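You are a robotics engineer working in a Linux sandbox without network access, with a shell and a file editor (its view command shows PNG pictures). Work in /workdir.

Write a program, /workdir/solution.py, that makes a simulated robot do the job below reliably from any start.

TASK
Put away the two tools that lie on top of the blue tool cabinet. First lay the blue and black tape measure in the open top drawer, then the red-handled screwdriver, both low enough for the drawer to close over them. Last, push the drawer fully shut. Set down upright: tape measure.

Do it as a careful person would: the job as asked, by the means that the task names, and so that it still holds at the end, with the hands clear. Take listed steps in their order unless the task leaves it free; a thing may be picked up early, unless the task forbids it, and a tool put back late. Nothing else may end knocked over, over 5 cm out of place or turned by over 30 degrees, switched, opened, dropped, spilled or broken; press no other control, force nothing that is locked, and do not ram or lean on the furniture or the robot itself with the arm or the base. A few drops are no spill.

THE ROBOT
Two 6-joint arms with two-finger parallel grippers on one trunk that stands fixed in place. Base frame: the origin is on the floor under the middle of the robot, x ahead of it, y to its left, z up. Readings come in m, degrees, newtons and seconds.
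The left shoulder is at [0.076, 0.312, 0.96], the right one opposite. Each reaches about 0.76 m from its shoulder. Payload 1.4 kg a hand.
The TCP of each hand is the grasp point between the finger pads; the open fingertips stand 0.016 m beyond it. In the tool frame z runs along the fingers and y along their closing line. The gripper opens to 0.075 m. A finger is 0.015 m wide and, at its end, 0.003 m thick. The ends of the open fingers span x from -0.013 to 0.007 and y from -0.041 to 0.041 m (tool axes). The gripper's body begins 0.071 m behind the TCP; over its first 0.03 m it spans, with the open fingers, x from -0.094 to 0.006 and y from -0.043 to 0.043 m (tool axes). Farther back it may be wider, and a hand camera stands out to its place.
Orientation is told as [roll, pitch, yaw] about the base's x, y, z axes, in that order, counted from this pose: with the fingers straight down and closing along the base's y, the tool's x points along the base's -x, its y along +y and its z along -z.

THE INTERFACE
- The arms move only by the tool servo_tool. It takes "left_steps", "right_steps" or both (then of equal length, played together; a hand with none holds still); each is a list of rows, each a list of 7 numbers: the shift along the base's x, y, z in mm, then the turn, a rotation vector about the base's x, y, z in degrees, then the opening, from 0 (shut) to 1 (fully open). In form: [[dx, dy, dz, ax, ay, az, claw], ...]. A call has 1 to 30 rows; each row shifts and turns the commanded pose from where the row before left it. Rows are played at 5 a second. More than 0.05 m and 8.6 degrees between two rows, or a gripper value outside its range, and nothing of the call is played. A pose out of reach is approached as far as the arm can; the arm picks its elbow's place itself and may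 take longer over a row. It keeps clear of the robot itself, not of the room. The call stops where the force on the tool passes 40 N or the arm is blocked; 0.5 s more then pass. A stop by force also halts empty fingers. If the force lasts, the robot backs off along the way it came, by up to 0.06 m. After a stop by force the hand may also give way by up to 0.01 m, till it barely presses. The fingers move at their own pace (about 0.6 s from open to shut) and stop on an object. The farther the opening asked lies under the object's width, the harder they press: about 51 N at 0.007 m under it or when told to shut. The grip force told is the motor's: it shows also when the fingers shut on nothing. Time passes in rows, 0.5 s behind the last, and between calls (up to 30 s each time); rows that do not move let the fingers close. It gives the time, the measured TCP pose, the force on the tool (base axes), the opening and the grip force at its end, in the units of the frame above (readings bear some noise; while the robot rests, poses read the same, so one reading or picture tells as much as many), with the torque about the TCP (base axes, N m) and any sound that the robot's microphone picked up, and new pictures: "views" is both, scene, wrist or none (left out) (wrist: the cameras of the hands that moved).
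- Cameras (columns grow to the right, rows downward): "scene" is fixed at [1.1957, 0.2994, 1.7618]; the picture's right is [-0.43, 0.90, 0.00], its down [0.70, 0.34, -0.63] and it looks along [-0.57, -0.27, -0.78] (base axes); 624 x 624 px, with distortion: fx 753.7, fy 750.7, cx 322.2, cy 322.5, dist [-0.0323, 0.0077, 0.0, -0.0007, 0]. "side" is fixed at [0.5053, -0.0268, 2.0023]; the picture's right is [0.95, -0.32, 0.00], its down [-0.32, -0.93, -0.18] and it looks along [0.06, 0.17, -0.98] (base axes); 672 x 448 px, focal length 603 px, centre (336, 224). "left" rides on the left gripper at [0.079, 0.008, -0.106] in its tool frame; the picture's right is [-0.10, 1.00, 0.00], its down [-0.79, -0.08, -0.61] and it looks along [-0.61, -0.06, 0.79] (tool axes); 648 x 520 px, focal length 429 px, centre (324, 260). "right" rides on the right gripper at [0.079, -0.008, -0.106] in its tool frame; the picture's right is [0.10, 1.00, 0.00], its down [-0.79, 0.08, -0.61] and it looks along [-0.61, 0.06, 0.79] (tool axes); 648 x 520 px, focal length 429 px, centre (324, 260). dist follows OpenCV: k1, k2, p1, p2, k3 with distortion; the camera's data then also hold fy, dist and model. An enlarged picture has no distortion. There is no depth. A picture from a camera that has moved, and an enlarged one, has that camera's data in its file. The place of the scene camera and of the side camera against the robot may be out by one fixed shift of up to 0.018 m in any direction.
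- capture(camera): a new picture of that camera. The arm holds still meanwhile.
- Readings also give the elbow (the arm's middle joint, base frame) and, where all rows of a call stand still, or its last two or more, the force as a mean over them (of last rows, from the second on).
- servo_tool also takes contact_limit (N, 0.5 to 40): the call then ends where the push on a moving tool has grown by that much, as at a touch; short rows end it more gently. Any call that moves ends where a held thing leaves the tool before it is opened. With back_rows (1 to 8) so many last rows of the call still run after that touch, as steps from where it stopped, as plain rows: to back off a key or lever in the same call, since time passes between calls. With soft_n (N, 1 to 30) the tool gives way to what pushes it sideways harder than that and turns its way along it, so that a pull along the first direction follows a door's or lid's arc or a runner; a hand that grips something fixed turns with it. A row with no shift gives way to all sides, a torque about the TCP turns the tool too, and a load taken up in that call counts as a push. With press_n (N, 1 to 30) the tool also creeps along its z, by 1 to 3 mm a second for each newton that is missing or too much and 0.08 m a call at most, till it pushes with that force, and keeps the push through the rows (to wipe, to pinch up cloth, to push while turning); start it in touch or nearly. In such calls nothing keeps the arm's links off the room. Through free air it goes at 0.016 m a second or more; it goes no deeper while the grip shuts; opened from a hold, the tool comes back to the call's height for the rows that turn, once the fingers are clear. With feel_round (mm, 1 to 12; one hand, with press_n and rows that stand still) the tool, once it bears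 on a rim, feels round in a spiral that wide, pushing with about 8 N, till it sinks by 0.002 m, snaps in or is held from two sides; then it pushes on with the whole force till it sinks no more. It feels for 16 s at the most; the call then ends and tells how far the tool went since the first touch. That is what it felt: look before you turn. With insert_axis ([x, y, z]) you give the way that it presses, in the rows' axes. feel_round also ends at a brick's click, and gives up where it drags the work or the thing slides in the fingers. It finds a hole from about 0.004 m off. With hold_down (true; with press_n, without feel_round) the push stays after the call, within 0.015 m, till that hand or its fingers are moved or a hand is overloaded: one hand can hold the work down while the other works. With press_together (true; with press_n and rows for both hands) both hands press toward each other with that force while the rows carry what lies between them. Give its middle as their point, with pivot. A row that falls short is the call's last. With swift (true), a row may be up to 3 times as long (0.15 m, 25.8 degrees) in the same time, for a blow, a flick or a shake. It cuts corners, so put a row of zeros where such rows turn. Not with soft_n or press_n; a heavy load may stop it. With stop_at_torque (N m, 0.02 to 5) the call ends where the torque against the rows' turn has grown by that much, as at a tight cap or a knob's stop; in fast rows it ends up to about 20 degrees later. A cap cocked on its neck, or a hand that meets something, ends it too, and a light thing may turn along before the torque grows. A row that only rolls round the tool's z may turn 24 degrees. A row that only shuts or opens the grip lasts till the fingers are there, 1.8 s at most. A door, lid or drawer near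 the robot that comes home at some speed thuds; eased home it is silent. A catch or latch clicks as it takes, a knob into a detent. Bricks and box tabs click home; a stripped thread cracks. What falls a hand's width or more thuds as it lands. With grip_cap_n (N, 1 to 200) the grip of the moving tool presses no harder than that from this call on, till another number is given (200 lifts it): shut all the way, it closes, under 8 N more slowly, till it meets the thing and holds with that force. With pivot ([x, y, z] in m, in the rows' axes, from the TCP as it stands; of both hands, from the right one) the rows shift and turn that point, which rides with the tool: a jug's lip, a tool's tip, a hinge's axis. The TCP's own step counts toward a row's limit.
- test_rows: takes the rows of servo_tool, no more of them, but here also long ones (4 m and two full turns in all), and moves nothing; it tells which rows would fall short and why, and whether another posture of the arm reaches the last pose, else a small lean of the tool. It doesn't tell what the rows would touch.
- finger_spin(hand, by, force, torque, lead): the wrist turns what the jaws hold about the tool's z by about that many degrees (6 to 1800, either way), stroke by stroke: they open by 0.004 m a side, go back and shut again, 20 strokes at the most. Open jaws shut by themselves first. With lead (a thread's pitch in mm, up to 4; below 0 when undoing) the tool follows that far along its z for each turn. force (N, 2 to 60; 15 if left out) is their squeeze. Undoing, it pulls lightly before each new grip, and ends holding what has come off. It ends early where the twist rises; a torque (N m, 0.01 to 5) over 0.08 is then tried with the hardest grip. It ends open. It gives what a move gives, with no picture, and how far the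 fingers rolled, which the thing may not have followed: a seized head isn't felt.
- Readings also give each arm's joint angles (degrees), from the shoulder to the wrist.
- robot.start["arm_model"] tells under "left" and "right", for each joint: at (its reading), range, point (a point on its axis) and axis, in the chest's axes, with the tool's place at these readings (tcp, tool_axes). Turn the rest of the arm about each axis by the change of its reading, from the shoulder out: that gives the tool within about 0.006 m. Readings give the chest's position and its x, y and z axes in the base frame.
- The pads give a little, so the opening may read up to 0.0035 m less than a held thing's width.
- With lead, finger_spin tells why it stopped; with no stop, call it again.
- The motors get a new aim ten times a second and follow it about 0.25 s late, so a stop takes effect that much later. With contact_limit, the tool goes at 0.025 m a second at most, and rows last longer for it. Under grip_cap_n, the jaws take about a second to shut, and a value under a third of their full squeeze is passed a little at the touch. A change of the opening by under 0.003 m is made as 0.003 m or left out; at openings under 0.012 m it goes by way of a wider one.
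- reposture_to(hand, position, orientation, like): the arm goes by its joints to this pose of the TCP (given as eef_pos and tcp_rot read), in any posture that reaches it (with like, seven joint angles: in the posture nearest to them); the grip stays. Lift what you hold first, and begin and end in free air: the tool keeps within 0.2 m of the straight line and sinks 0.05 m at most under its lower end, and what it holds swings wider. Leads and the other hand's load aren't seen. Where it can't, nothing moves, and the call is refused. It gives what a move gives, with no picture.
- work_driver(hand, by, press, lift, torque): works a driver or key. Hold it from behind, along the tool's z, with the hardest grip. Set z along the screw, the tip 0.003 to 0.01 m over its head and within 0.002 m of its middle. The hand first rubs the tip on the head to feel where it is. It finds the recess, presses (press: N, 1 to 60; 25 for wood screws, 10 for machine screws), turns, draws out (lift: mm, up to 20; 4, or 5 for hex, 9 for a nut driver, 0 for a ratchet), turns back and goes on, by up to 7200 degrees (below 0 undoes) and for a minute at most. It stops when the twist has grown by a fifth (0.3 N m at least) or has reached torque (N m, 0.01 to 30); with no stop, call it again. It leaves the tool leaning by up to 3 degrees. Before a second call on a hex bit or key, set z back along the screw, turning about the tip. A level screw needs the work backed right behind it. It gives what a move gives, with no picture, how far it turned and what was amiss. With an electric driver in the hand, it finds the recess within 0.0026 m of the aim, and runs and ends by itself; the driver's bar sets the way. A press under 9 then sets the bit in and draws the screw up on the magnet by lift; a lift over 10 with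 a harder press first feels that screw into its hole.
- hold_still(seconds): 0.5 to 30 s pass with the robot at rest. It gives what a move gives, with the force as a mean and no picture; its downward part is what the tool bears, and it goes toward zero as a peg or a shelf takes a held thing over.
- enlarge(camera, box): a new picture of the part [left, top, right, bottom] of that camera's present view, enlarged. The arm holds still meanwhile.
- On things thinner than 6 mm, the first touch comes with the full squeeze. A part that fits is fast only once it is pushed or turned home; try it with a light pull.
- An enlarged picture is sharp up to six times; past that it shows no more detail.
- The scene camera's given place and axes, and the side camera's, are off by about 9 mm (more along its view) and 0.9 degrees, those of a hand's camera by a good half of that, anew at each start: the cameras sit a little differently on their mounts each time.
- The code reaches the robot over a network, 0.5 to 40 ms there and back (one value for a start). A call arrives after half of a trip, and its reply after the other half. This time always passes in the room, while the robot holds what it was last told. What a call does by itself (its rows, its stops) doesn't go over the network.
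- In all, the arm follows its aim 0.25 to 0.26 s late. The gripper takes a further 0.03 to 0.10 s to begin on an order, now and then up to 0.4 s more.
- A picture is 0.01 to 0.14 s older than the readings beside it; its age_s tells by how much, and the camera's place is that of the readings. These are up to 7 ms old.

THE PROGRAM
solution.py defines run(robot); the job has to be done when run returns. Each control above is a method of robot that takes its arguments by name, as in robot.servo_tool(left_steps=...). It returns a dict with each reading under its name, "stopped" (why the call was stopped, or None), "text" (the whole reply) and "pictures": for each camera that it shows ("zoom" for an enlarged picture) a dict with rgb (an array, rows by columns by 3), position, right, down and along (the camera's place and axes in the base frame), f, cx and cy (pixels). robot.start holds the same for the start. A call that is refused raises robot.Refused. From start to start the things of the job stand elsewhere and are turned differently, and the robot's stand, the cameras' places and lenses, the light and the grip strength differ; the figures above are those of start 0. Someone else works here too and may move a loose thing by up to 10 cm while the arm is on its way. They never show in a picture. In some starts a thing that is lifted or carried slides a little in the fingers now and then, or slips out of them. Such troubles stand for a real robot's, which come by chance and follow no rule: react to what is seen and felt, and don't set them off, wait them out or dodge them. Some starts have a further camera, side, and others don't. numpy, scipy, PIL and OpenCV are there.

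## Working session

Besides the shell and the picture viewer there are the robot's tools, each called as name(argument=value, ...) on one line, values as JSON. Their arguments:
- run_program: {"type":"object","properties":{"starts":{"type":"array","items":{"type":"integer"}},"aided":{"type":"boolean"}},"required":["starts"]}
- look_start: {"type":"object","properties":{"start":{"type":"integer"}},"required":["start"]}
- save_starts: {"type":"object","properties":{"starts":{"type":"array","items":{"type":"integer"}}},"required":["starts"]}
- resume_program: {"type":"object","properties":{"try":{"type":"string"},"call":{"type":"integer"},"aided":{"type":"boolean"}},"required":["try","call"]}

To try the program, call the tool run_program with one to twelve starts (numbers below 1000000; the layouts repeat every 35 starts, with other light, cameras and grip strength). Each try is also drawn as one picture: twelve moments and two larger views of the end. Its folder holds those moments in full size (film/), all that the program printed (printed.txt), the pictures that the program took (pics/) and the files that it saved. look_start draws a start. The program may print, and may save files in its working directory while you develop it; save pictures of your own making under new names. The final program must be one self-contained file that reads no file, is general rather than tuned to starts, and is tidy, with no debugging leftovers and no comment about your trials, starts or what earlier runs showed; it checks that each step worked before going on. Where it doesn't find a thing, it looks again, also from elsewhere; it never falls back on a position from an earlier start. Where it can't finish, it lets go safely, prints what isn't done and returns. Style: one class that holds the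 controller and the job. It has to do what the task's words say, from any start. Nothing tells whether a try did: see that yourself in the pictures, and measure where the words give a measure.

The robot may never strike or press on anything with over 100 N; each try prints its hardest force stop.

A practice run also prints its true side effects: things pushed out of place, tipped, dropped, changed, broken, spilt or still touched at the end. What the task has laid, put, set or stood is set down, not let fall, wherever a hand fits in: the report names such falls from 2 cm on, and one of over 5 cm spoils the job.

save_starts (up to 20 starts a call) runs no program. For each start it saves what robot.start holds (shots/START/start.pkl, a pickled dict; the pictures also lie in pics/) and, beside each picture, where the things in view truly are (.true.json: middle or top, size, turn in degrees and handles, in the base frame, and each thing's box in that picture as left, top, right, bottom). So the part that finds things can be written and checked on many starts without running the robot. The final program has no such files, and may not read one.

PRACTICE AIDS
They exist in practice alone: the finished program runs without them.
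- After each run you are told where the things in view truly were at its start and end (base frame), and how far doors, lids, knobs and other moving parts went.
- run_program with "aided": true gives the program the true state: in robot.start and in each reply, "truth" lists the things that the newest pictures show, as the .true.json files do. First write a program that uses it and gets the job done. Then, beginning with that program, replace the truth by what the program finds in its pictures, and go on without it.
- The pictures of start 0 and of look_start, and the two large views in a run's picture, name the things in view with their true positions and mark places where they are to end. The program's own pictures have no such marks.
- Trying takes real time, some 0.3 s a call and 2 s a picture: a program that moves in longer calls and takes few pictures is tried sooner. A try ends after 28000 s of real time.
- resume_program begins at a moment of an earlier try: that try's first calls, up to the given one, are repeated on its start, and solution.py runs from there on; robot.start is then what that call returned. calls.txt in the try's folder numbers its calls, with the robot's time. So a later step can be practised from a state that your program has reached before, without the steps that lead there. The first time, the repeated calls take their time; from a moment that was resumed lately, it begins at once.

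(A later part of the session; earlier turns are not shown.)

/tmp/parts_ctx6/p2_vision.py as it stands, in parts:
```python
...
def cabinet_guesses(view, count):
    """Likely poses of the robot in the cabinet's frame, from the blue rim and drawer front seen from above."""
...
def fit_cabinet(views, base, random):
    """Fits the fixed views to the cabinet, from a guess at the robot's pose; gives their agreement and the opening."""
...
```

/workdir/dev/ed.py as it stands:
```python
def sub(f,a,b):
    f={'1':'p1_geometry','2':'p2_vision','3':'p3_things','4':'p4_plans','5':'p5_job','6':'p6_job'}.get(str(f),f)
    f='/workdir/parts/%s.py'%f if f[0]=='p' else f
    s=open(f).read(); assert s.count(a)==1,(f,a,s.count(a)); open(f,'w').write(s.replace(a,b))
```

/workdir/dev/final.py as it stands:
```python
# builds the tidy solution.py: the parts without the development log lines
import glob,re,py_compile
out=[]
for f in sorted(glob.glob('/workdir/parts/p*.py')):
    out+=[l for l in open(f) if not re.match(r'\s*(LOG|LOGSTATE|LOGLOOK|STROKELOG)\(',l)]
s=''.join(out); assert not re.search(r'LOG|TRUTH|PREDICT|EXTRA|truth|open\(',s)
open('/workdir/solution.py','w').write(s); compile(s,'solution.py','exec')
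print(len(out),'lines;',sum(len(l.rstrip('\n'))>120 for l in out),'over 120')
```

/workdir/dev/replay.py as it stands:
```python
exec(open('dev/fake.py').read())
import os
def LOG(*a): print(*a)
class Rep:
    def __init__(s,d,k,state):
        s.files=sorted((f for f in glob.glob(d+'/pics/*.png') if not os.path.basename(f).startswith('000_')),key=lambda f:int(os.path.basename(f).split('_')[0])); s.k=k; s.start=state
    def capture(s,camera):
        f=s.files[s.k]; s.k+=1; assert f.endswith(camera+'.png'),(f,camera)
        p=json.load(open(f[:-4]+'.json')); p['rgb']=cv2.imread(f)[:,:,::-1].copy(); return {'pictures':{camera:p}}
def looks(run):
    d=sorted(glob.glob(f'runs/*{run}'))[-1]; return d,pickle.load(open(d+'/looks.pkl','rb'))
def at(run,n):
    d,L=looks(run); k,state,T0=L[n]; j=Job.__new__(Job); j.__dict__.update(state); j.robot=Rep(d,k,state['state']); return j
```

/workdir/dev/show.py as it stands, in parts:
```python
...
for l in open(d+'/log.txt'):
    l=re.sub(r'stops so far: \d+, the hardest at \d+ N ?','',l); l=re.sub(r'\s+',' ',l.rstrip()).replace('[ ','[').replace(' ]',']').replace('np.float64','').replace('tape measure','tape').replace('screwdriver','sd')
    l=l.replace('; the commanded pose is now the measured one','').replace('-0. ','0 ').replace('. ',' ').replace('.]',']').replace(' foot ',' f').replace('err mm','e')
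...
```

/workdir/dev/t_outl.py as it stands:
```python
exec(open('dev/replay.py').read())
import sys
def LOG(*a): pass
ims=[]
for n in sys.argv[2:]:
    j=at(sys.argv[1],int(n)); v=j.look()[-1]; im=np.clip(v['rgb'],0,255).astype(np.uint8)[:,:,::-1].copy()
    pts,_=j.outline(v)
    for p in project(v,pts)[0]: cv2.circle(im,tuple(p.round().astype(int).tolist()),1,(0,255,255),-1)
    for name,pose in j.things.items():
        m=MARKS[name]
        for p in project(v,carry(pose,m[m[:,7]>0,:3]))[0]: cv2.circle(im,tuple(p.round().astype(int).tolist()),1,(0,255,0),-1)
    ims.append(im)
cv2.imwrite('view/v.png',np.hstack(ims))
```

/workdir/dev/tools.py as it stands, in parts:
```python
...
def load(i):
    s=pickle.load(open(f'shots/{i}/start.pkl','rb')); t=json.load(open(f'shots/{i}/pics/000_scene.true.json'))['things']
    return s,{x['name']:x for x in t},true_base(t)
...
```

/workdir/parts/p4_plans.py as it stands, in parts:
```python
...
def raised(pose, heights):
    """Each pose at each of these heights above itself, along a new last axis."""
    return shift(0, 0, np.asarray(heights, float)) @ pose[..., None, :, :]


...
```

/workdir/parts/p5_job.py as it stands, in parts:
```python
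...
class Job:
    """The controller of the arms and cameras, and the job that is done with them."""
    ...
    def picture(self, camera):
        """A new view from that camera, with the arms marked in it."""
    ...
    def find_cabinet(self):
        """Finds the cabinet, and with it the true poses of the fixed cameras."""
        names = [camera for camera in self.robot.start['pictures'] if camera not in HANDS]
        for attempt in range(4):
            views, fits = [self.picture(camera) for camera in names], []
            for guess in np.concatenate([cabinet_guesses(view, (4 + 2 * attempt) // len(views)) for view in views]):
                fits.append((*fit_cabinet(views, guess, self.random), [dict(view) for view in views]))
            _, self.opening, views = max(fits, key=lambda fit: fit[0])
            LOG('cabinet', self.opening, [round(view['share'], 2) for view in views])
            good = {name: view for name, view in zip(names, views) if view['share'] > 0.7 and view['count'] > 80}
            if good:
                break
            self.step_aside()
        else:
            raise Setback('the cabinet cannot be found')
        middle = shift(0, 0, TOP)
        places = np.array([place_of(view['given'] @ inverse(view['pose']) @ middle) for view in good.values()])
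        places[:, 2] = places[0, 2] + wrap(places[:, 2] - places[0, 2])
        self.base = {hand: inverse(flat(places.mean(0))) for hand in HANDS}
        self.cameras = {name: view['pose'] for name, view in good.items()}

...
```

run_program(starts=[700005,999956,7007,14009,70010,117], aided=true)

```text
start 700005: the program ran to its end; ended at 283 s after 222 calls; force stops 0; side effects: none; picture: runs/028_start700005/film.png
truly, at the start (base frame, m): tape measure middle [0.54, 0.226, 0.993], turned -118.0 degrees; top tool cabinet drawer inside top [0.602, -0.105, 0.852], turned -45.0 degrees; cross screwdriver middle [0.735, 0.127, 0.975], turned -4.0 degrees; top tool cabinet drawer middle [0.538, -0.169, 0.872], slid to 0.3 (shut 0.0, open 0.375); pencil middle [0.383, -0.11, 0.856], turned -45.0 degrees; hex key middle [0.552, 0.091, 0.855], turned -40.0 degrees; ruler middle [0.519, -0.083, 0.854], turned -29.0 degrees
truly, at the end (base frame, m): tape measure middle [0.675, 0.263, 0.886], turned 135.0 degrees; cross screwdriver middle [0.724, 0.103, 0.867], turned -25.0 degrees; top tool cabinet drawer middle [0.75, 0.043, 0.872], slid to -0.0 (shut 0.0, open 0.375); pencil middle [0.596, 0.104, 0.856], turned -45.0 degrees; ruler middle [0.756, 0.134, 0.854], turned -29.0 degrees; second tool cabinet drawer middle [0.75, 0.043, 0.779], slid to 0.0 (shut 0.0, open 0.375)
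truly, parts that move: top tool cabinet drawer slides from 0 (shut) to 375 (open) mm: 300 at the start, -0 to 300 on the way, -0 at the end; second tool cabinet drawer slides from 0 (shut) to 375 (open) mm: 0 at the start, 0 to 0 on the way, 0 at the end; third tool cabinet drawer slides from 0 (shut) to 375 (open) mm: 0 at the start, 0 to 0 on the way, 0 at the end; fourth tool cabinet drawer slides from 0 (shut) to 375 (open) mm: 0 at the start, 0 to 0 on the way, 0 at the end
Both tools are in the drawer, and it is shut.

start 999956: the program ran to its end; ended at 161 s after 116 calls; force stops 0; side effects: none; picture: runs/028_start999956/film.png
truly, at the start (base frame, m): tape measure middle [0.354, 0.578, 0.993], turned 95.0 degrees; top tool cabinet drawer inside top [0.6, 0.351, 0.852], turned 0.0 degrees; cross screwdriver middle [0.46, 0.604, 0.975], turned -59.0 degrees; top tool cabinet drawer middle [0.6, 0.261, 0.872], slid to 0.3 (shut 0.0, open 0.375); ruler middle [0.526, 0.308, 0.854], turned 16.0 degrees; pencil middle [0.448, 0.193, 0.856], turned 0.0 degrees
truly, at the end (base frame, m): tape measure middle [0.574, 0.538, 0.886], turned -11.0 degrees; cross screwdriver middle [0.445, 0.643, 0.867], turned -167.0 degrees; top tool cabinet drawer middle [0.6, 0.561, 0.872], slid to 0.0 (shut 0.0, open 0.375); pencil middle [0.448, 0.496, 0.856], turned 0.0 degrees; ruler middle [0.526, 0.61, 0.854], turned 16.0 degrees; second tool cabinet drawer middle [0.6, 0.561, 0.779], slid to 0.0 (shut 0.0, open 0.375)
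truly, parts that move: top tool cabinet drawer slides from 0 (shut) to 375 (open) mm: 300 at the start, -0 to 300 on the way, 0 at the end; second tool cabinet drawer slides from 0 (shut) to 375 (open) mm: 0 at the start, 0 to 0 on the way, 0 at the end
Both tools are in the drawer, and it is shut.

start 7007: the program ran to its end; ended at 348 s after 279 calls; force stops 0; side effects: none; picture: runs/028_start7007/film.png
truly, at the start (base frame, m): tape measure middle [0.502, 0.372, 0.993], turned -67.0 degrees; top tool cabinet drawer inside top [0.65, 0.101, 0.852], turned 0.0 degrees; cross screwdriver middle [0.708, 0.37, 0.975], turned 4.0 degrees; top tool cabinet drawer middle [0.65, 0.011, 0.872], slid to 0.3 (shut 0.0, open 0.375); pencil middle [0.498, -0.057, 0.856], turned 0.0 degrees; ruler middle [0.576, 0.058, 0.854], turned 16.0 degrees; hex key middle [0.476, 0.205, 0.855], turned 5.0 degrees
truly, at the end (base frame, m): tape measure middle [0.408, 0.407, 0.886], turned -1.0 degrees; cross screwdriver middle [0.605, 0.41, 0.867], turned 23.0 degrees; top tool cabinet drawer middle [0.65, 0.311, 0.872], slid to -0.0 (shut 0.0, open 0.375); pencil middle [0.498, 0.244, 0.856], turned 0.0 degrees; ruler middle [0.584, 0.342, 0.854], turned 15.0 degrees; second tool cabinet drawer middle [0.65, 0.311, 0.779], slid to 0.0 (shut 0.0, open 0.375)
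truly, parts that move: top tool cabinet drawer slides from 0 (shut) to 375 (open) mm: 300 at the start, -0 to 300.2 on the way, -0 at the end; fourth tool cabinet drawer slides from 0 (shut) to 375 (open) mm: 0 at the start, 0 to 0 on the way, 0 at the end; third tool cabinet drawer slides from 0 (shut) to 375 (open) mm: 0 at the start, 0 to 0 on the way, 0 at the end; second tool cabinet drawer slides from 0 (shut) to 375 (open) mm: 0 at the start, 0 to 0 on the way, 0 at the end
Trying again, as the ruler has slipped out of the fingers.
Trying again, as the ruler has slipped out of the fingers.
Trying again, as the tape measure has slipped out of the fingers.
Both tools are in the drawer, and it is shut.

start 14009: the program ran to its end; ended at 364 s after 291 calls; force stops 0; side effects: none; picture: runs/028_start14009/film.png
truly, at the start (base frame, m): tape measure middle [0.493, 0.234, 0.993], turned -159.0 degrees; top tool cabinet drawer inside top [0.65, 0.101, 0.852], turned 0.0 degrees; cross screwdriver middle [0.835, 0.33, 0.975], turned 108.0 degrees; top tool cabinet drawer middle [0.65, 0.011, 0.872], slid to 0.3 (shut 0.0, open 0.375); pencil middle [0.498, -0.057, 0.856], turned 0.0 degrees; ruler middle [0.576, 0.058, 0.854], turned 16.0 degrees
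truly, at the end (base frame, m): tape measure middle [0.456, 0.399, 0.886], turned -178.0 degrees; cross screwdriver middle [0.635, 0.294, 0.867], turned -10.0 degrees; top tool cabinet drawer middle [0.65, 0.311, 0.872], slid to -0.0 (shut 0.0, open 0.375); pencil middle [0.498, 0.246, 0.856], turned 0.0 degrees; ruler middle [0.592, 0.357, 0.854], turned 14.0 degrees; second tool cabinet drawer middle [0.65, 0.311, 0.779], slid to 0.0 (shut 0.0, open 0.375)
truly, parts that move: top tool cabinet drawer slides from 0 (shut) to 375 (open) mm: 300 at the start, -0 to 300.1 on the way, -0 at the end; fourth tool cabinet drawer slides from 0 (shut) to 375 (open) mm: 0 at the start, 0 to 0 on the way, 0 at the end; second tool cabinet drawer slides from 0 (shut) to 375 (open) mm: 0 at the start, 0 to 0 on the way, 0 at the end
Trying again, as the ruler cannot be grasped where it lies.
Trying again, as the ruler cannot be grasped where it lies.
Trying again, as the ruler cannot be grasped where it lies.
Trying again, as the ruler has slipped out of the fingers.
Both tools are in the drawer, and it is shut.

start 70010: the program ran to its end; ended at 484 s after 380 calls; force stops 0; side effects: none; picture: runs/028_start70010/film.png
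truly, at the start (base frame, m): tape measure middle [0.731, 0.216, 0.993], turned -83.0 degrees; top tool cabinet drawer inside top [0.672, 0.036, 0.852], turned -45.0 degrees; cross screwdriver middle [0.899, 0.292, 0.975], turned -95.0 degrees; top tool cabinet drawer middle [0.609, -0.027, 0.872], slid to 0.3 (shut 0.0, open 0.375); pencil middle [0.454, 0.032, 0.856], turned -45.0 degrees; hex key middle [0.623, 0.232, 0.855], turned -40.0 degrees; ruler middle [0.59, 0.058, 0.854], turned -29.0 degrees
truly, at the end (base frame, m): tape measure middle [0.777, 0.219, 0.886], turned 145.0 degrees; cross screwdriver middle [0.767, 0.352, 0.86], turned -53.0 degrees; top tool cabinet drawer middle [0.821, 0.185, 0.872], slid to -0.0 (shut 0.0, open 0.375); pencil middle [0.667, 0.245, 0.856], turned -45.0 degrees; ruler middle [0.815, 0.298, 0.854], turned -25.0 degrees; second tool cabinet drawer middle [0.821, 0.185, 0.779], slid to 0.0 (shut 0.0, open 0.375); third tool cabinet drawer middle [0.821, 0.185, 0.685], slid to 0.0 (shut 0.0, open 0.375); hex key middle [0.836, 0.445, 0.855], turned -40.0 degrees
truly, parts that move: top tool cabinet drawer slides from 0 (shut) to 375 (open) mm: 300 at the start, -0 to 300 on the way, -0 at the end; third tool cabinet drawer slides from 0 (shut) to 375 (open) mm: 0 at the start, 0 to 0 on the way, 0 at the end; fourth tool cabinet drawer slides from 0 (shut) to 375 (open) mm: 0 at the start, 0 to 0 on the way, 0 at the end; second tool cabinet drawer slides from 0 (shut) to 375 (open) mm: 0 at the start, 0 to 0 on the way, 0 at the end
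Trying again, as the ruler has slipped out of the fingers.
Both tools are in the drawer, and it is shut.

start 117: the program ran to its end; ended at 489 s after 385 calls; force stops 0; side effects: none; picture: runs/028_start117/film.png
truly, at the start (base frame, m): tape measure middle [0.798, 0.334, 0.993], turned -39.0 degrees; top tool cabinet drawer inside top [0.672, 0.036, 0.852], turned -45.0 degrees; cross screwdriver middle [0.899, 0.205, 0.975], turned 7.0 degrees; top tool cabinet drawer middle [0.609, -0.027, 0.872], slid to 0.3 (shut 0.0, open 0.375); pencil middle [0.454, 0.032, 0.856], turned -45.0 degrees; hex key middle [0.623, 0.232, 0.855], turned -40.0 degrees; ruler middle [0.59, 0.058, 0.854], turned -29.0 degrees
truly, at the end (base frame, m): tape measure middle [0.786, 0.207, 0.886], turned -34.0 degrees; cross screwdriver middle [0.77, 0.351, 0.867], turned -46.0 degrees; top tool cabinet drawer middle [0.821, 0.185, 0.872], slid to -0.0 (shut 0.0, open 0.375); pencil middle [0.667, 0.245, 0.856], turned -45.0 degrees; ruler middle [0.809, 0.267, 0.854], turned -31.0 degrees; second tool cabinet drawer middle [0.821, 0.185, 0.779], slid to 0.0 (shut 0.0, open 0.375); third tool cabinet drawer middle [0.821, 0.185, 0.685], slid to 0.0 (shut 0.0, open 0.375); hex key middle [0.836, 0.445, 0.855], turned -40.0 degrees
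truly, parts that move: top tool cabinet drawer slides from 0 (shut) to 375 (open) mm: 300 at the start, -0 to 300 on the way, -0 at the end; second tool cabinet drawer slides from 0 (shut) to 375 (open) mm: 0 at the start, 0 to 0 on the way, 0 at the end; third tool cabinet drawer slides from 0 (shut) to 375 (open) mm: 0 at the start, 0 to 0 on the way, 0 at the end; fourth tool cabinet drawer slides from 0 (shut) to 375 (open) mm: 0 at the start, 0 to 0 on the way, 0 at the end
Trying again, as the ruler has slipped out of the fingers.
Trying again, as the screwdriver has slipped out of the fingers.
Both tools are in the drawer, and it is shut.
```

```bash
cd /workdir; python3 dev/show.py 028_start14009 0 | cut -c1-130 | head -32;  python3 dev/show.py 028_start7007 0 | grep -A5 -B2 "SETBACK the tape" | cut -c1-130
```

```text
runs/028_start14009
0 cabinet 0.2910000000000002 [(0.91)]
29 spot ruler True 2923 0.57 [-0.089 -0.119 -164.486 0.852 0 -0] TRUE [-0.074 -0.124 0.854] yaw 16 tilt 0 f0.8520 | e [-15 5 -1] y
29 spot tape True 278 0.69 [-0.163 0.05 -155.793 0.96 0 -0]  e [-6 -2 1] yaw 3
29 spot sd False 921 0.42 [0.176 0.15 103.517 0.96 0 0]  e [-9 2 1] yaw -4
29 stow tape True False 2.14
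38 spot ruler True 5293 0.64 [-0.076 -0.116 15.08 0.852 0 0] TRUE [-0.074 -0.124 0.854] yaw 16 tilt 0 f0.8520 | e [-2 8 -1] yaw -1
38 spot sd True 1905 0.93 [0.168 0.148 107.656 0.96 0 0] TRUE [0.185 0.148 0.975] yaw 108 tilt 0 f0.9600 | e [-17 0 1] yaw -0
44 picked tape TRUE [-0.156 0.049 0.993] yaw -162 tilt 0 f0.9600 | e [-6 0 0] yaw -1
47 berth 16.22 [-0.225 -0.077 180] pivot 0.0
 level True
51 spot ruler True 3300 0.57 [-0.088 -0.119 15.829 0.852 0 0] TRUE [-0.074 -0.124 0.854] yaw 16 tilt 0 f0.8520 | e [-14 5 -1] yaw 
51 berth 16.77 [-0.21 -0.077 180] pivot 0.0
65 touch -0.0009 lag 0.0119 [6.7 -3.6 -0.9]
71 spot ruler True 6764 0.69 [-0.077 -0.116 15.619 0.852 0 0] TRUE [-0.074 -0.124 0.854] yaw 16 tilt 0 f0.8520 | e [-3 8 -1] yaw -
71 spot tape True 262 0.75 [-0.202 -0.082 -178.196 0.852 0 0] TRUE [-0.194 -0.086 0.886] yaw -178 tilt 1 f0.8520 | e [-8 4 -1] yaw
71 stow tape False True 2.15
71 stow sd True False -inf
79 spot ruler True 4547 0.51 [-0.08 -0.118 14.88 0.852 0 0]  e [-6 6 -1] yaw -1
79 spot tape True 1005 0.6 [-0.2 -0.088 -178.216 0.852 0 -0]  e [-6 -2 -0] yaw -0
79 SETBACK the ruler cannot be grasped where it lies
79 spot ruler True 6535 0.73 [-0.087 -0.119 15.734 0.852 0 0] TRUE [-0.074 -0.124 0.854] yaw 16 tilt 0 f0.8520 | e [-13 5 -1] yaw 
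79 spot tape True 1163 0.68 [-0.202 -0.087 179.461 0.852 0 -0] TRUE [-0.194 -0.086 0.886] yaw -178 tilt 1 f0.8520 | e [-8 -1 -1] y
79 stow sd True False -inf
79 spot ruler True 4572 0.51 [-0.08 -0.118 14.835 0.852 0 0]  e [-6 6 -1] yaw -1
79 spot tape True 1010 0.61 [-0.199 -0.087 -178.3 0.852 0 -0]  e [-5 -1 -0] yaw -0
83 SETBACK the ruler cannot be grasped where it lies
83 spot ruler True 4561 0.51 [-0.087 -0.123 15.835 0.852 0 0] TRUE [-0.074 -0.124 0.854] yaw 16 tilt 0 f0.8520 | e [-13 1 -1] yaw 
83 spot tape True 1008 0.58 [-0.201 -0.089 177.981 0.852 0 -0]  e [-7 -3 -0] yaw -4
83 stow sd True False -inf
83 spot ruler True 4543 0.51 [-0.08 -0.118 14.904 0.852 0 0]  e [-6 6 -1] yaw -1
87 SETBACK the ruler cannot be grasped where it lies
200 picked tape TRUE [-0.196 0.116 0.993] yaw -33 tilt 0 f0.9600 | e [1 4 1] yaw -0
 play 4 tcp [-0.2212 0.139 1.0607] err [4.2 -1.2 5.3] F [0.2, -0.4, -0.4] gap 0.0 203s stopped in row 4 (left hand): the held thin
203 SETBACK the tape has slipped out of the fingers
203 spot tape True 774 0.67 [-0.209 0.125 -34.005 0.96 0 -0]  e [0 0 0] yaw -1
203 stow tape True False 2.34
214 picked tape TRUE [-0.213 0.121 0.994] yaw -36 tilt 0 f0.9600 | e [4 1 -3] yaw 1
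217 berth 16.32 [-0.24 -0.07 0] pivot 0.0
 level True
```

```bash
cd /workdir; export OMP_NUM_THREADS=1 OPENBLAS_NUM_THREADS=1; grep -h "^adjust\|^cabinet" runs/028_start14009/log.txt | sed 's/  */ /g'; sed -i 's/v=j.look()\[-1\]/v=j.look()[int(os.environ.get("V",-1))]/' dev/t_outl.py; V=0 python3 dev/t_outl.py 028_start14009 0; for d in runs/02[578]*; do echo -n "$(grep -m1 '^cabinet' $d/log.txt | sed 's/np.float64//g; s/0000000000[0-9]*//;s/cabinet//') "; done
```

```text
cabinet 0.2910000000000002 [np.float64(0.91)]
adjust [0.75 0.97 0.82 0.42 0.91 0.79 0.85] [ 0.6 -1.1 -0.3 37.5 5.4 -0.5 -0. 0.9 1. 2.1 0.2 -1.7 -0.1 0.2 0.2 -0.5 2.4 -3.5 -1.3]
 550 0.303 [(0.97), (0.99)]  622 0.3 [(0.92), (0.98)]  361 0.3 [(0.98), (0.99)]  540 0.299 [(0.98), (0.94)]  524 0.303 [(0.99), (0.98)]  485 0.3 [(0.94), (0.98)]  225 0.302 [(0.97)]  195 0.3 [(0.98)]  208 0.297 [(0.96)]  153 0.303 [(0.97)]  209 0.302 [(0.99)]  208 0.298 [(0.99)]  0.307 [(0.98)]  0.291 [(0.91)]  0.298 [(0.99)]  0.302 [(0.98)]  0.299 [(0.98)]  0.31 [(0.95)] 
```

View /workdir/view/v.png

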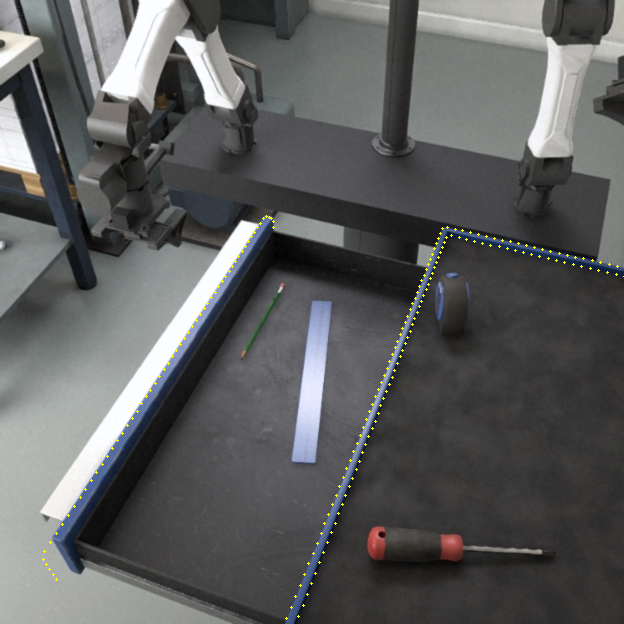

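```bash
cd /workdir; export OMP_NUM_THREADS=1 OPENBLAS_NUM_THREADS=1; cat > dev/t_scale.py <<'E'
exec(open('dev/replay.py').read())
import sys,time
def LOG(*a): pass
class One:
    def __init__(s,st,pic): s.start=dict(st,pictures={'scene':pic}); s.pic=pic
    def capture(s,camera): return {'pictures':{camera:s.pic}}
out=[]
for run in sys.argv[1:]:
    d,L=looks(run); f=sorted(glob.glob(d+'/pics/*_scene.png'))[0]; p=json.load(open(f[:-4]+'.json')); p['rgb']=cv2.imread(f)[:,:,::-1].copy()
    v=p; lay=int(run.split('start')[1])%35; st,t,B=load(lay)
    j=Job(One(st,p)); t0=time.time(); j.find_cabinet(); out.append('%s:%.0f(%.0fs)'%(run.split('start')[1],1000*j.opening-300,time.time()-t0))
print(' '.join(out))
E
R1="028_start14009 028_start117 028_start700005 028_start7007 028_start70010 027_start350004 027_start1058 025_start70"; R2="022_start39 022_start42 022_start44 021_start4 021_start7 020_start9 019_start0 027_start3502"
python3 dev/t_scale.py $R1 > /tmp/o1 2>&1 & python3 dev/t_scale.py $R2 > /tmp/o2 2>&1; wait; cat /tmp/o1 /tmp/o2
python3 - <<'E'
exec(open('/workdir/dev/ed.py').read())
sub(5,"""            views, fits = [self.picture(camera) for camera in names], []
            for guess in np.concatenate([cabinet_guesses(view, (4 + 2 * attempt) // len(views)) for view in views]):
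                fits.append((*fit_cabinet(views, guess, self.random), [dict(view) for view in views]))
            _, self.opening, views = max(fits, key=lambda fit: fit[0])
""","""            views = [self.picture(camera) for camera in names]
            guesses = np.concatenate([cabinet_guesses(view, (4 + 2 * attempt) // len(views)) for view in views])
            guess = best_fit(views, guesses, self.random)[0]
            _, self.opening, views = best_fit(views, raised(guess, np.linspace(-0.03, 0.03, 5)), self.random)
""")
s=open('/workdir/parts/p2_vision.py').read()
s+='''

def best_fit(views, guesses, random):
    """The guess from which the fixed views fit the cabinet best, the drawer's opening, and the views so fitted."""
    fits = []
    for guess in guesses:
        fitted = [dict(view) for view in views]
        agreement, opening = fit_cabinet(fitted, guess, random)
        fits.append((agreement, guess, opening, fitted))
    return max(fits, key=lambda fit: fit[0])[1:]
'''
open('/workdir/parts/p2_vision.py','w').write(s)
E
python3 dev/t_scale.py $R1 > /tmp/o1 2>&1 & python3 dev/t_scale.py $R2 > /tmp/o2 2>&1; wait; cat /tmp/o1 /tmp/o2
```

```text
14009:-9(3s) 117:7(3s) 700005:-1(3s) 7007:-1(3s) 70010:3(4s) 350004:-1(3s) 1058:2(4s) 70:4(4s)
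39:1(3s) 42:-3(4s) 44:2(4s) 4:-1(4s) 7:-2(4s) 9:0(4s) 0:-3(4s) 3502:3(3s)
14009:-3(6s) 117:6(7s) 700005:4(7s) 7007:-1(7s) 70010:0(7s) 350004:-1(6s) 1058:0(7s) 70:3(6s)
39:1(7s) 42:-2(8s) 44:4(7s) 4:-2(6s) 7:1(7s) 9:1(6s) 0:0(6s) 3502:2(6s)
```

```bash
cd /workdir; python3 dev/final.py; cp solution.py /tmp/final_v1.py
```

```text
1771 lines; 0 over 120
```

run_program(starts=[20,21,22,23,24,25,26,27])

```text
start 20: the program ran to its end; ended at 336 s after 261 calls; force stops 0; side effects: none; picture: runs/029_start20/film.png
truly, at the start (base frame, m): tape measure middle [0.58, 0.385, 0.993], turned 0.0 degrees; top tool cabinet drawer inside top [0.65, 0.101, 0.852], turned 0.0 degrees; cross screwdriver middle [0.744, 0.368, 0.975], turned -35.0 degrees; top tool cabinet drawer middle [0.65, 0.011, 0.872], slid to 0.3 (shut 0.0, open 0.375); pencil middle [0.498, -0.057, 0.856], turned 0.0 degrees; ruler middle [0.576, 0.058, 0.854], turned 16.0 degrees; hex key middle [0.476, 0.205, 0.855], turned 5.0 degrees
truly, at the end (base frame, m): tape measure middle [0.446, 0.4, 0.886], turned 0.0 degrees; cross screwdriver middle [0.594, 0.296, 0.867], turned -1.0 degrees; top tool cabinet drawer middle [0.65, 0.311, 0.872], slid to -0.0 (shut 0.0, open 0.375); pencil middle [0.498, 0.245, 0.856], turned 0.0 degrees; ruler middle [0.579, 0.363, 0.854], turned 17.0 degrees; second tool cabinet drawer middle [0.65, 0.311, 0.779], slid to 0.0 (shut 0.0, open 0.375)
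truly, parts that move: top tool cabinet drawer slides from 0 (shut) to 375 (open) mm: 300 at the start, 0 to 300.3 on the way, -0 at the end; second tool cabinet drawer slides from 0 (shut) to 375 (open) mm: 0 at the start, 0 to 0 on the way, 0 at the end; third tool cabinet drawer slides from 0 (shut) to 375 (open) mm: 0 at the start, 0 to 0 on the way, 0 at the end; fourth tool cabinet drawer slides from 0 (shut) to 375 (open) mm: 0 at the start, 0 to 0 on the way, 0 at the end
Trying again, as the ruler has slipped out of the fingers.
Both tools are in the drawer, and it is shut.

start 21: the program ran to its end; ended at 468 s after 394 calls; force stops 0; side effects: none; picture: runs/029_start21/film.png
truly, at the start (base frame, m): tape measure middle [0.645, 0.167, 0.993], turned 53.0 degrees; top tool cabinet drawer inside top [0.602, -0.105, 0.852], turned -45.0 degrees; cross screwdriver middle [0.738, 0.028, 0.975], turned -169.0 degrees; top tool cabinet drawer middle [0.538, -0.169, 0.872], slid to 0.3 (shut 0.0, open 0.375); pencil middle [0.383, -0.11, 0.856], turned -45.0 degrees; hex key middle [0.552, 0.091, 0.855], turned -40.0 degrees; ruler middle [0.519, -0.083, 0.854], turned -29.0 degrees
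truly, at the end (base frame, m): tape measure middle [0.671, 0.092, 0.886], turned -34.0 degrees; cross screwdriver middle [0.691, 0.213, 0.867], turned -45.0 degrees; top tool cabinet drawer middle [0.75, 0.043, 0.872], slid to -0.0 (shut 0.0, open 0.375); pencil middle [0.596, 0.103, 0.856], turned -45.0 degrees; ruler middle [0.738, 0.13, 0.854], turned -28.0 degrees; second tool cabinet drawer middle [0.75, 0.043, 0.779], slid to 0.0 (shut 0.0, open 0.375)
truly, parts that move: top tool cabinet drawer slides from 0 (shut) to 375 (open) mm: 300 at the start, -0 to 300 on the way, -0 at the end; fourth tool cabinet drawer slides from 0 (shut) to 375 (open) mm: 0 at the start, 0 to 0 on the way, 0 at the end; second tool cabinet drawer slides from 0 (shut) to 375 (open) mm: 0 at the start, 0 to 0 on the way, 0 at the end
Both tools are in the drawer, and it is shut.

start 22: the program ran to its end; ended at 345 s after 269 calls; force stops 0; side effects: none; picture: runs/029_start22/film.png
truly, at the start (base frame, m): tape measure middle [0.54, 0.246, 0.993], turned -54.0 degrees; top tool cabinet drawer inside top [0.602, -0.105, 0.852], turned -45.0 degrees; cross screwdriver middle [0.764, 0.033, 0.975], turned -166.0 degrees; top tool cabinet drawer middle [0.538, -0.169, 0.872], slid to 0.3 (shut 0.0, open 0.375); pencil middle [0.383, -0.11, 0.856], turned -45.0 degrees; ruler middle [0.519, -0.083, 0.854], turned -29.0 degrees
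truly, at the end (base frame, m): tape measure middle [0.65, 0.28, 0.886], turned -46.0 degrees; cross screwdriver middle [0.739, 0.063, 0.865], turned -34.0 degrees; top tool cabinet drawer middle [0.75, 0.043, 0.872], slid to -0.0 (shut 0.0, open 0.375); pencil middle [0.597, 0.104, 0.856], turned -44.0 degrees; ruler middle [0.739, 0.126, 0.854], turned -29.0 degrees; second tool cabinet drawer middle [0.75, 0.043, 0.779], slid to 0.0 (shut 0.0, open 0.375); third tool cabinet drawer middle [0.75, 0.043, 0.685], slid to 0.0 (shut 0.0, open 0.375)
truly, parts that move: top tool cabinet drawer slides from 0 (shut) to 375 (open) mm: 300 at the start, -0 to 300.1 on the way, -0 at the end; fourth tool cabinet drawer slides from 0 (shut) to 375 (open) mm: 0 at the start, 0 to 0 on the way, 0 at the end; second tool cabinet drawer slides from 0 (shut) to 375 (open) mm: 0 at the start, 0 to 0 on the way, 0 at the end; third tool cabinet drawer slides from 0 (shut) to 375 (open) mm: 0 at the start, 0 to 0 on the way, 0 at the end
Both tools are in the drawer, and it is shut.

start 23: the program ran to its end; ended at 190 s after 143 calls; force stops 0; side effects: none; picture: runs/029_start23/film.png
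truly, at the start (base frame, m): tape measure middle [0.614, 0.331, 0.993], turned -162.0 degrees; top tool cabinet drawer inside top [0.602, -0.035, 0.852], turned -45.0 degrees; cross screwdriver middle [0.663, 0.129, 0.975], turned -64.0 degrees; top tool cabinet drawer middle [0.538, -0.098, 0.872], slid to 0.3 (shut 0.0, open 0.375); pencil middle [0.383, -0.039, 0.856], turned -45.0 degrees; hex key middle [0.552, 0.161, 0.855], turned -40.0 degrees; ruler middle [0.519, -0.012, 0.854], turned -29.0 degrees
truly, at the end (base frame, m): tape measure middle [0.653, 0.357, 0.886], turned 136.0 degrees; cross screwdriver middle [0.735, 0.13, 0.867], turned -42.0 degrees; top tool cabinet drawer middle [0.75, 0.114, 0.872], slid to -0.0 (shut 0.0, open 0.375); pencil middle [0.596, 0.174, 0.856], turned -45.0 degrees; ruler middle [0.732, 0.201, 0.854], turned -29.0 degrees; second tool cabinet drawer middle [0.75, 0.114, 0.779], slid to 0.0 (shut 0.0, open 0.375); hex key middle [0.765, 0.374, 0.855], turned -40.0 degrees; third tool cabinet drawer middle [0.75, 0.114, 0.685], slid to 0.0 (shut 0.0, open 0.375)
truly, parts that move: top tool cabinet drawer slides from 0 (shut) to 375 (open) mm: 300 at the start, -0 to 300 on the way, -0 at the end; second tool cabinet drawer slides from 0 (shut) to 375 (open) mm: 0 at the start, 0 to 0 on the way, 0 at the end; third tool cabinet drawer slides from 0 (shut) to 375 (open) mm: 0 at the start, 0 to 0 on the way, 0 at the end; fourth tool cabinet drawer slides from 0 (shut) to 375 (open) mm: 0 at the start, 0 to 0 on the way, 0 at the end
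Trying again, as the screwdriver has slipped out of the fingers.
Both tools are in the drawer, and it is shut.

start 24: the program ran to its end; ended at 217 s after 139 calls; force stops 0; side effects: none; picture: runs/029_start24/film.png
truly, at the start (base frame, m): tape measure middle [0.462, 0.271, 0.993], turned -89.0 degrees; top tool cabinet drawer inside top [0.65, 0.101, 0.852], turned 0.0 degrees; cross screwdriver middle [0.62, 0.376, 0.975], turned -54.0 degrees; top tool cabinet drawer middle [0.65, 0.011, 0.872], slid to 0.3 (shut 0.0, open 0.375); pencil middle [0.498, -0.057, 0.856], turned 0.0 degrees; ruler middle [0.576, 0.058, 0.854], turned 16.0 degrees; hex key middle [0.476, 0.205, 0.855], turned 5.0 degrees
truly, at the end (base frame, m): tape measure middle [0.496, 0.412, 0.886], turned 8.0 degrees; cross screwdriver middle [0.589, 0.3, 0.867], turned -4.0 degrees; top tool cabinet drawer middle [0.65, 0.311, 0.872], slid to -0.0 (shut 0.0, open 0.375); pencil middle [0.498, 0.245, 0.856], turned 0.0 degrees; ruler middle [0.576, 0.364, 0.854], turned 15.0 degrees; hex key middle [0.476, 0.505, 0.855], turned 5.0 degrees; second tool cabinet drawer middle [0.65, 0.311, 0.779], slid to 0.0 (shut 0.0, open 0.375); third tool cabinet drawer middle [0.65, 0.311, 0.685], slid to 0.0 (shut 0.0, open 0.375)
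truly, parts that move: top tool cabinet drawer slides from 0 (shut) to 375 (open) mm: 300 at the start, -0 to 300 on the way, -0 at the end; second tool cabinet drawer slides from 0 (shut) to 375 (open) mm: 0 at the start, 0 to 0 on the way, 0 at the end; third tool cabinet drawer slides from 0 (shut) to 375 (open) mm: 0 at the start, 0 to 0 on the way, 0 at the end; fourth tool cabinet drawer slides from 0 (shut) to 375 (open) mm: 0 at the start, 0 to 0 on the way, 0 at the end
Both tools are in the drawer, and it is shut.

start 25: the program ran to its end; ended at 289 s after 231 calls; force stops 0; side effects: none; picture: runs/029_start25/film.png
truly, at the start (base frame, m): tape measure middle [0.112, 0.644, 0.993], turned 63.0 degrees; top tool cabinet drawer inside top [0.388, 0.672, 0.852], turned 45.0 degrees; cross screwdriver middle [0.34, 0.947, 0.975], turned 12.0 degrees; top tool cabinet drawer middle [0.452, 0.609, 0.872], slid to 0.3 (shut 0.0, open 0.375); pencil middle [0.393, 0.454, 0.856], turned 45.0 degrees; ruler middle [0.366, 0.59, 0.854], turned 61.0 degrees; hex key middle [0.192, 0.623, 0.855], turned 50.0 degrees
truly, at the end (base frame, m): tape measure middle [0.256, 0.79, 0.886], turned 15.0 degrees; cross screwdriver middle [0.336, 0.942, 0.864], turned 28.0 degrees; top tool cabinet drawer middle [0.24, 0.821, 0.872], slid to 0.0 (shut 0.0, open 0.375); pencil middle [0.179, 0.667, 0.856], turned 45.0 degrees; ruler middle [0.158, 0.806, 0.854], turned 60.0 degrees; second tool cabinet drawer middle [0.24, 0.821, 0.779], slid to 0.0 (shut 0.0, open 0.375); third tool cabinet drawer middle [0.24, 0.821, 0.685], slid to 0.0 (shut 0.0, open 0.375)
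truly, parts that move: top tool cabinet drawer slides from 0 (shut) to 375 (open) mm: 300 at the start, -0 to 300 on the way, 0 at the end; second tool cabinet drawer slides from 0 (shut) to 375 (open) mm: 0 at the start, 0 to 0 on the way, 0 at the end; third tool cabinet drawer slides from 0 (shut) to 375 (open) mm: 0 at the start, 0 to 0 on the way, 0 at the end; fourth tool cabinet drawer slides from 0 (shut) to 375 (open) mm: 0 at the start, 0 to 0 on the way, 0 at the end
Both tools are in the drawer, and it is shut.

start 26: the program ran to its end; ended at 173 s after 126 calls; force stops 0; side effects: none; picture: runs/029_start26/film.png
truly, at the start (base frame, m): tape measure middle [0.543, -0.495, 0.993], turned 2.0 degrees; top tool cabinet drawer inside top [0.6, -0.351, 0.852], turned -180.0 degrees; cross screwdriver middle [0.401, -0.609, 0.975], turned 15.0 degrees; top tool cabinet drawer middle [0.6, -0.261, 0.872], slid to 0.3 (shut 0.0, open 0.375)
truly, at the end (base frame, m): tape measure middle [0.379, -0.612, 0.886], turned 10.0 degrees; cross screwdriver middle [0.63, -0.55, 0.867], turned -11.0 degrees; top tool cabinet drawer middle [0.6, -0.561, 0.872], slid to 0.0 (shut 0.0, open 0.375); pencil middle [0.752, -0.495, 0.856], turned 180.0 degrees; second tool cabinet drawer middle [0.6, -0.561, 0.779], slid to 0.0 (shut 0.0, open 0.375); ruler middle [0.674, -0.61, 0.854], turned -164.0 degrees; third tool cabinet drawer middle [0.6, -0.561, 0.685], slid to 0.0 (shut 0.0, open 0.375)
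truly, parts that move: top tool cabinet drawer slides from 0 (shut) to 375 (open) mm: 300 at the start, -0 to 300 on the way, 0 at the end; third tool cabinet drawer slides from 0 (shut) to 375 (open) mm: 0 at the start, 0 to 0 on the way, 0 at the end; fourth tool cabinet drawer slides from 0 (shut) to 375 (open) mm: 0 at the start, 0 to 0 on the way, 0 at the end; second tool cabinet drawer slides from 0 (shut) to 375 (open) mm: 0 at the start, 0 to 0 on the way, 0 at the end
Both tools are in the drawer, and it is shut.

start 27: the program ran to its end; ended at 329 s after 250 calls; force stops 0; side effects: none; picture: runs/029_start27/film.png
truly, at the start (base frame, m): tape measure middle [0.552, 0.301, 0.993], turned 63.0 degrees; top tool cabinet drawer inside top [0.65, 0.101, 0.852], turned 0.0 degrees; cross screwdriver middle [0.814, 0.354, 0.975], turned -41.0 degrees; top tool cabinet drawer middle [0.65, 0.011, 0.872], slid to 0.3 (shut 0.0, open 0.375); pencil middle [0.498, -0.057, 0.856], turned 0.0 degrees; hex key middle [0.476, 0.205, 0.855], turned 5.0 degrees; ruler middle [0.576, 0.058, 0.854], turned 16.0 degrees
truly, at the end (base frame, m): tape measure middle [0.426, 0.403, 0.886], turned 1.0 degrees; cross screwdriver middle [0.628, 0.396, 0.864], turned 18.0 degrees; top tool cabinet drawer middle [0.65, 0.311, 0.872], slid to -0.0 (shut 0.0, open 0.375); pencil middle [0.498, 0.244, 0.856], turned 0.0 degrees; ruler middle [0.582, 0.35, 0.854], turned 16.0 degrees; hex key middle [0.476, 0.505, 0.855], turned 5.0 degrees
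truly, parts that move: top tool cabinet drawer slides from 0 (shut) to 375 (open) mm: 300 at the start, -0 to 300.1 on the way, -0 at the end; fourth tool cabinet drawer slides from 0 (shut) to 375 (open) mm: 0 at the start, 0 to 0 on the way, 0 at the end
Both tools are in the drawer, and it is shut.
```

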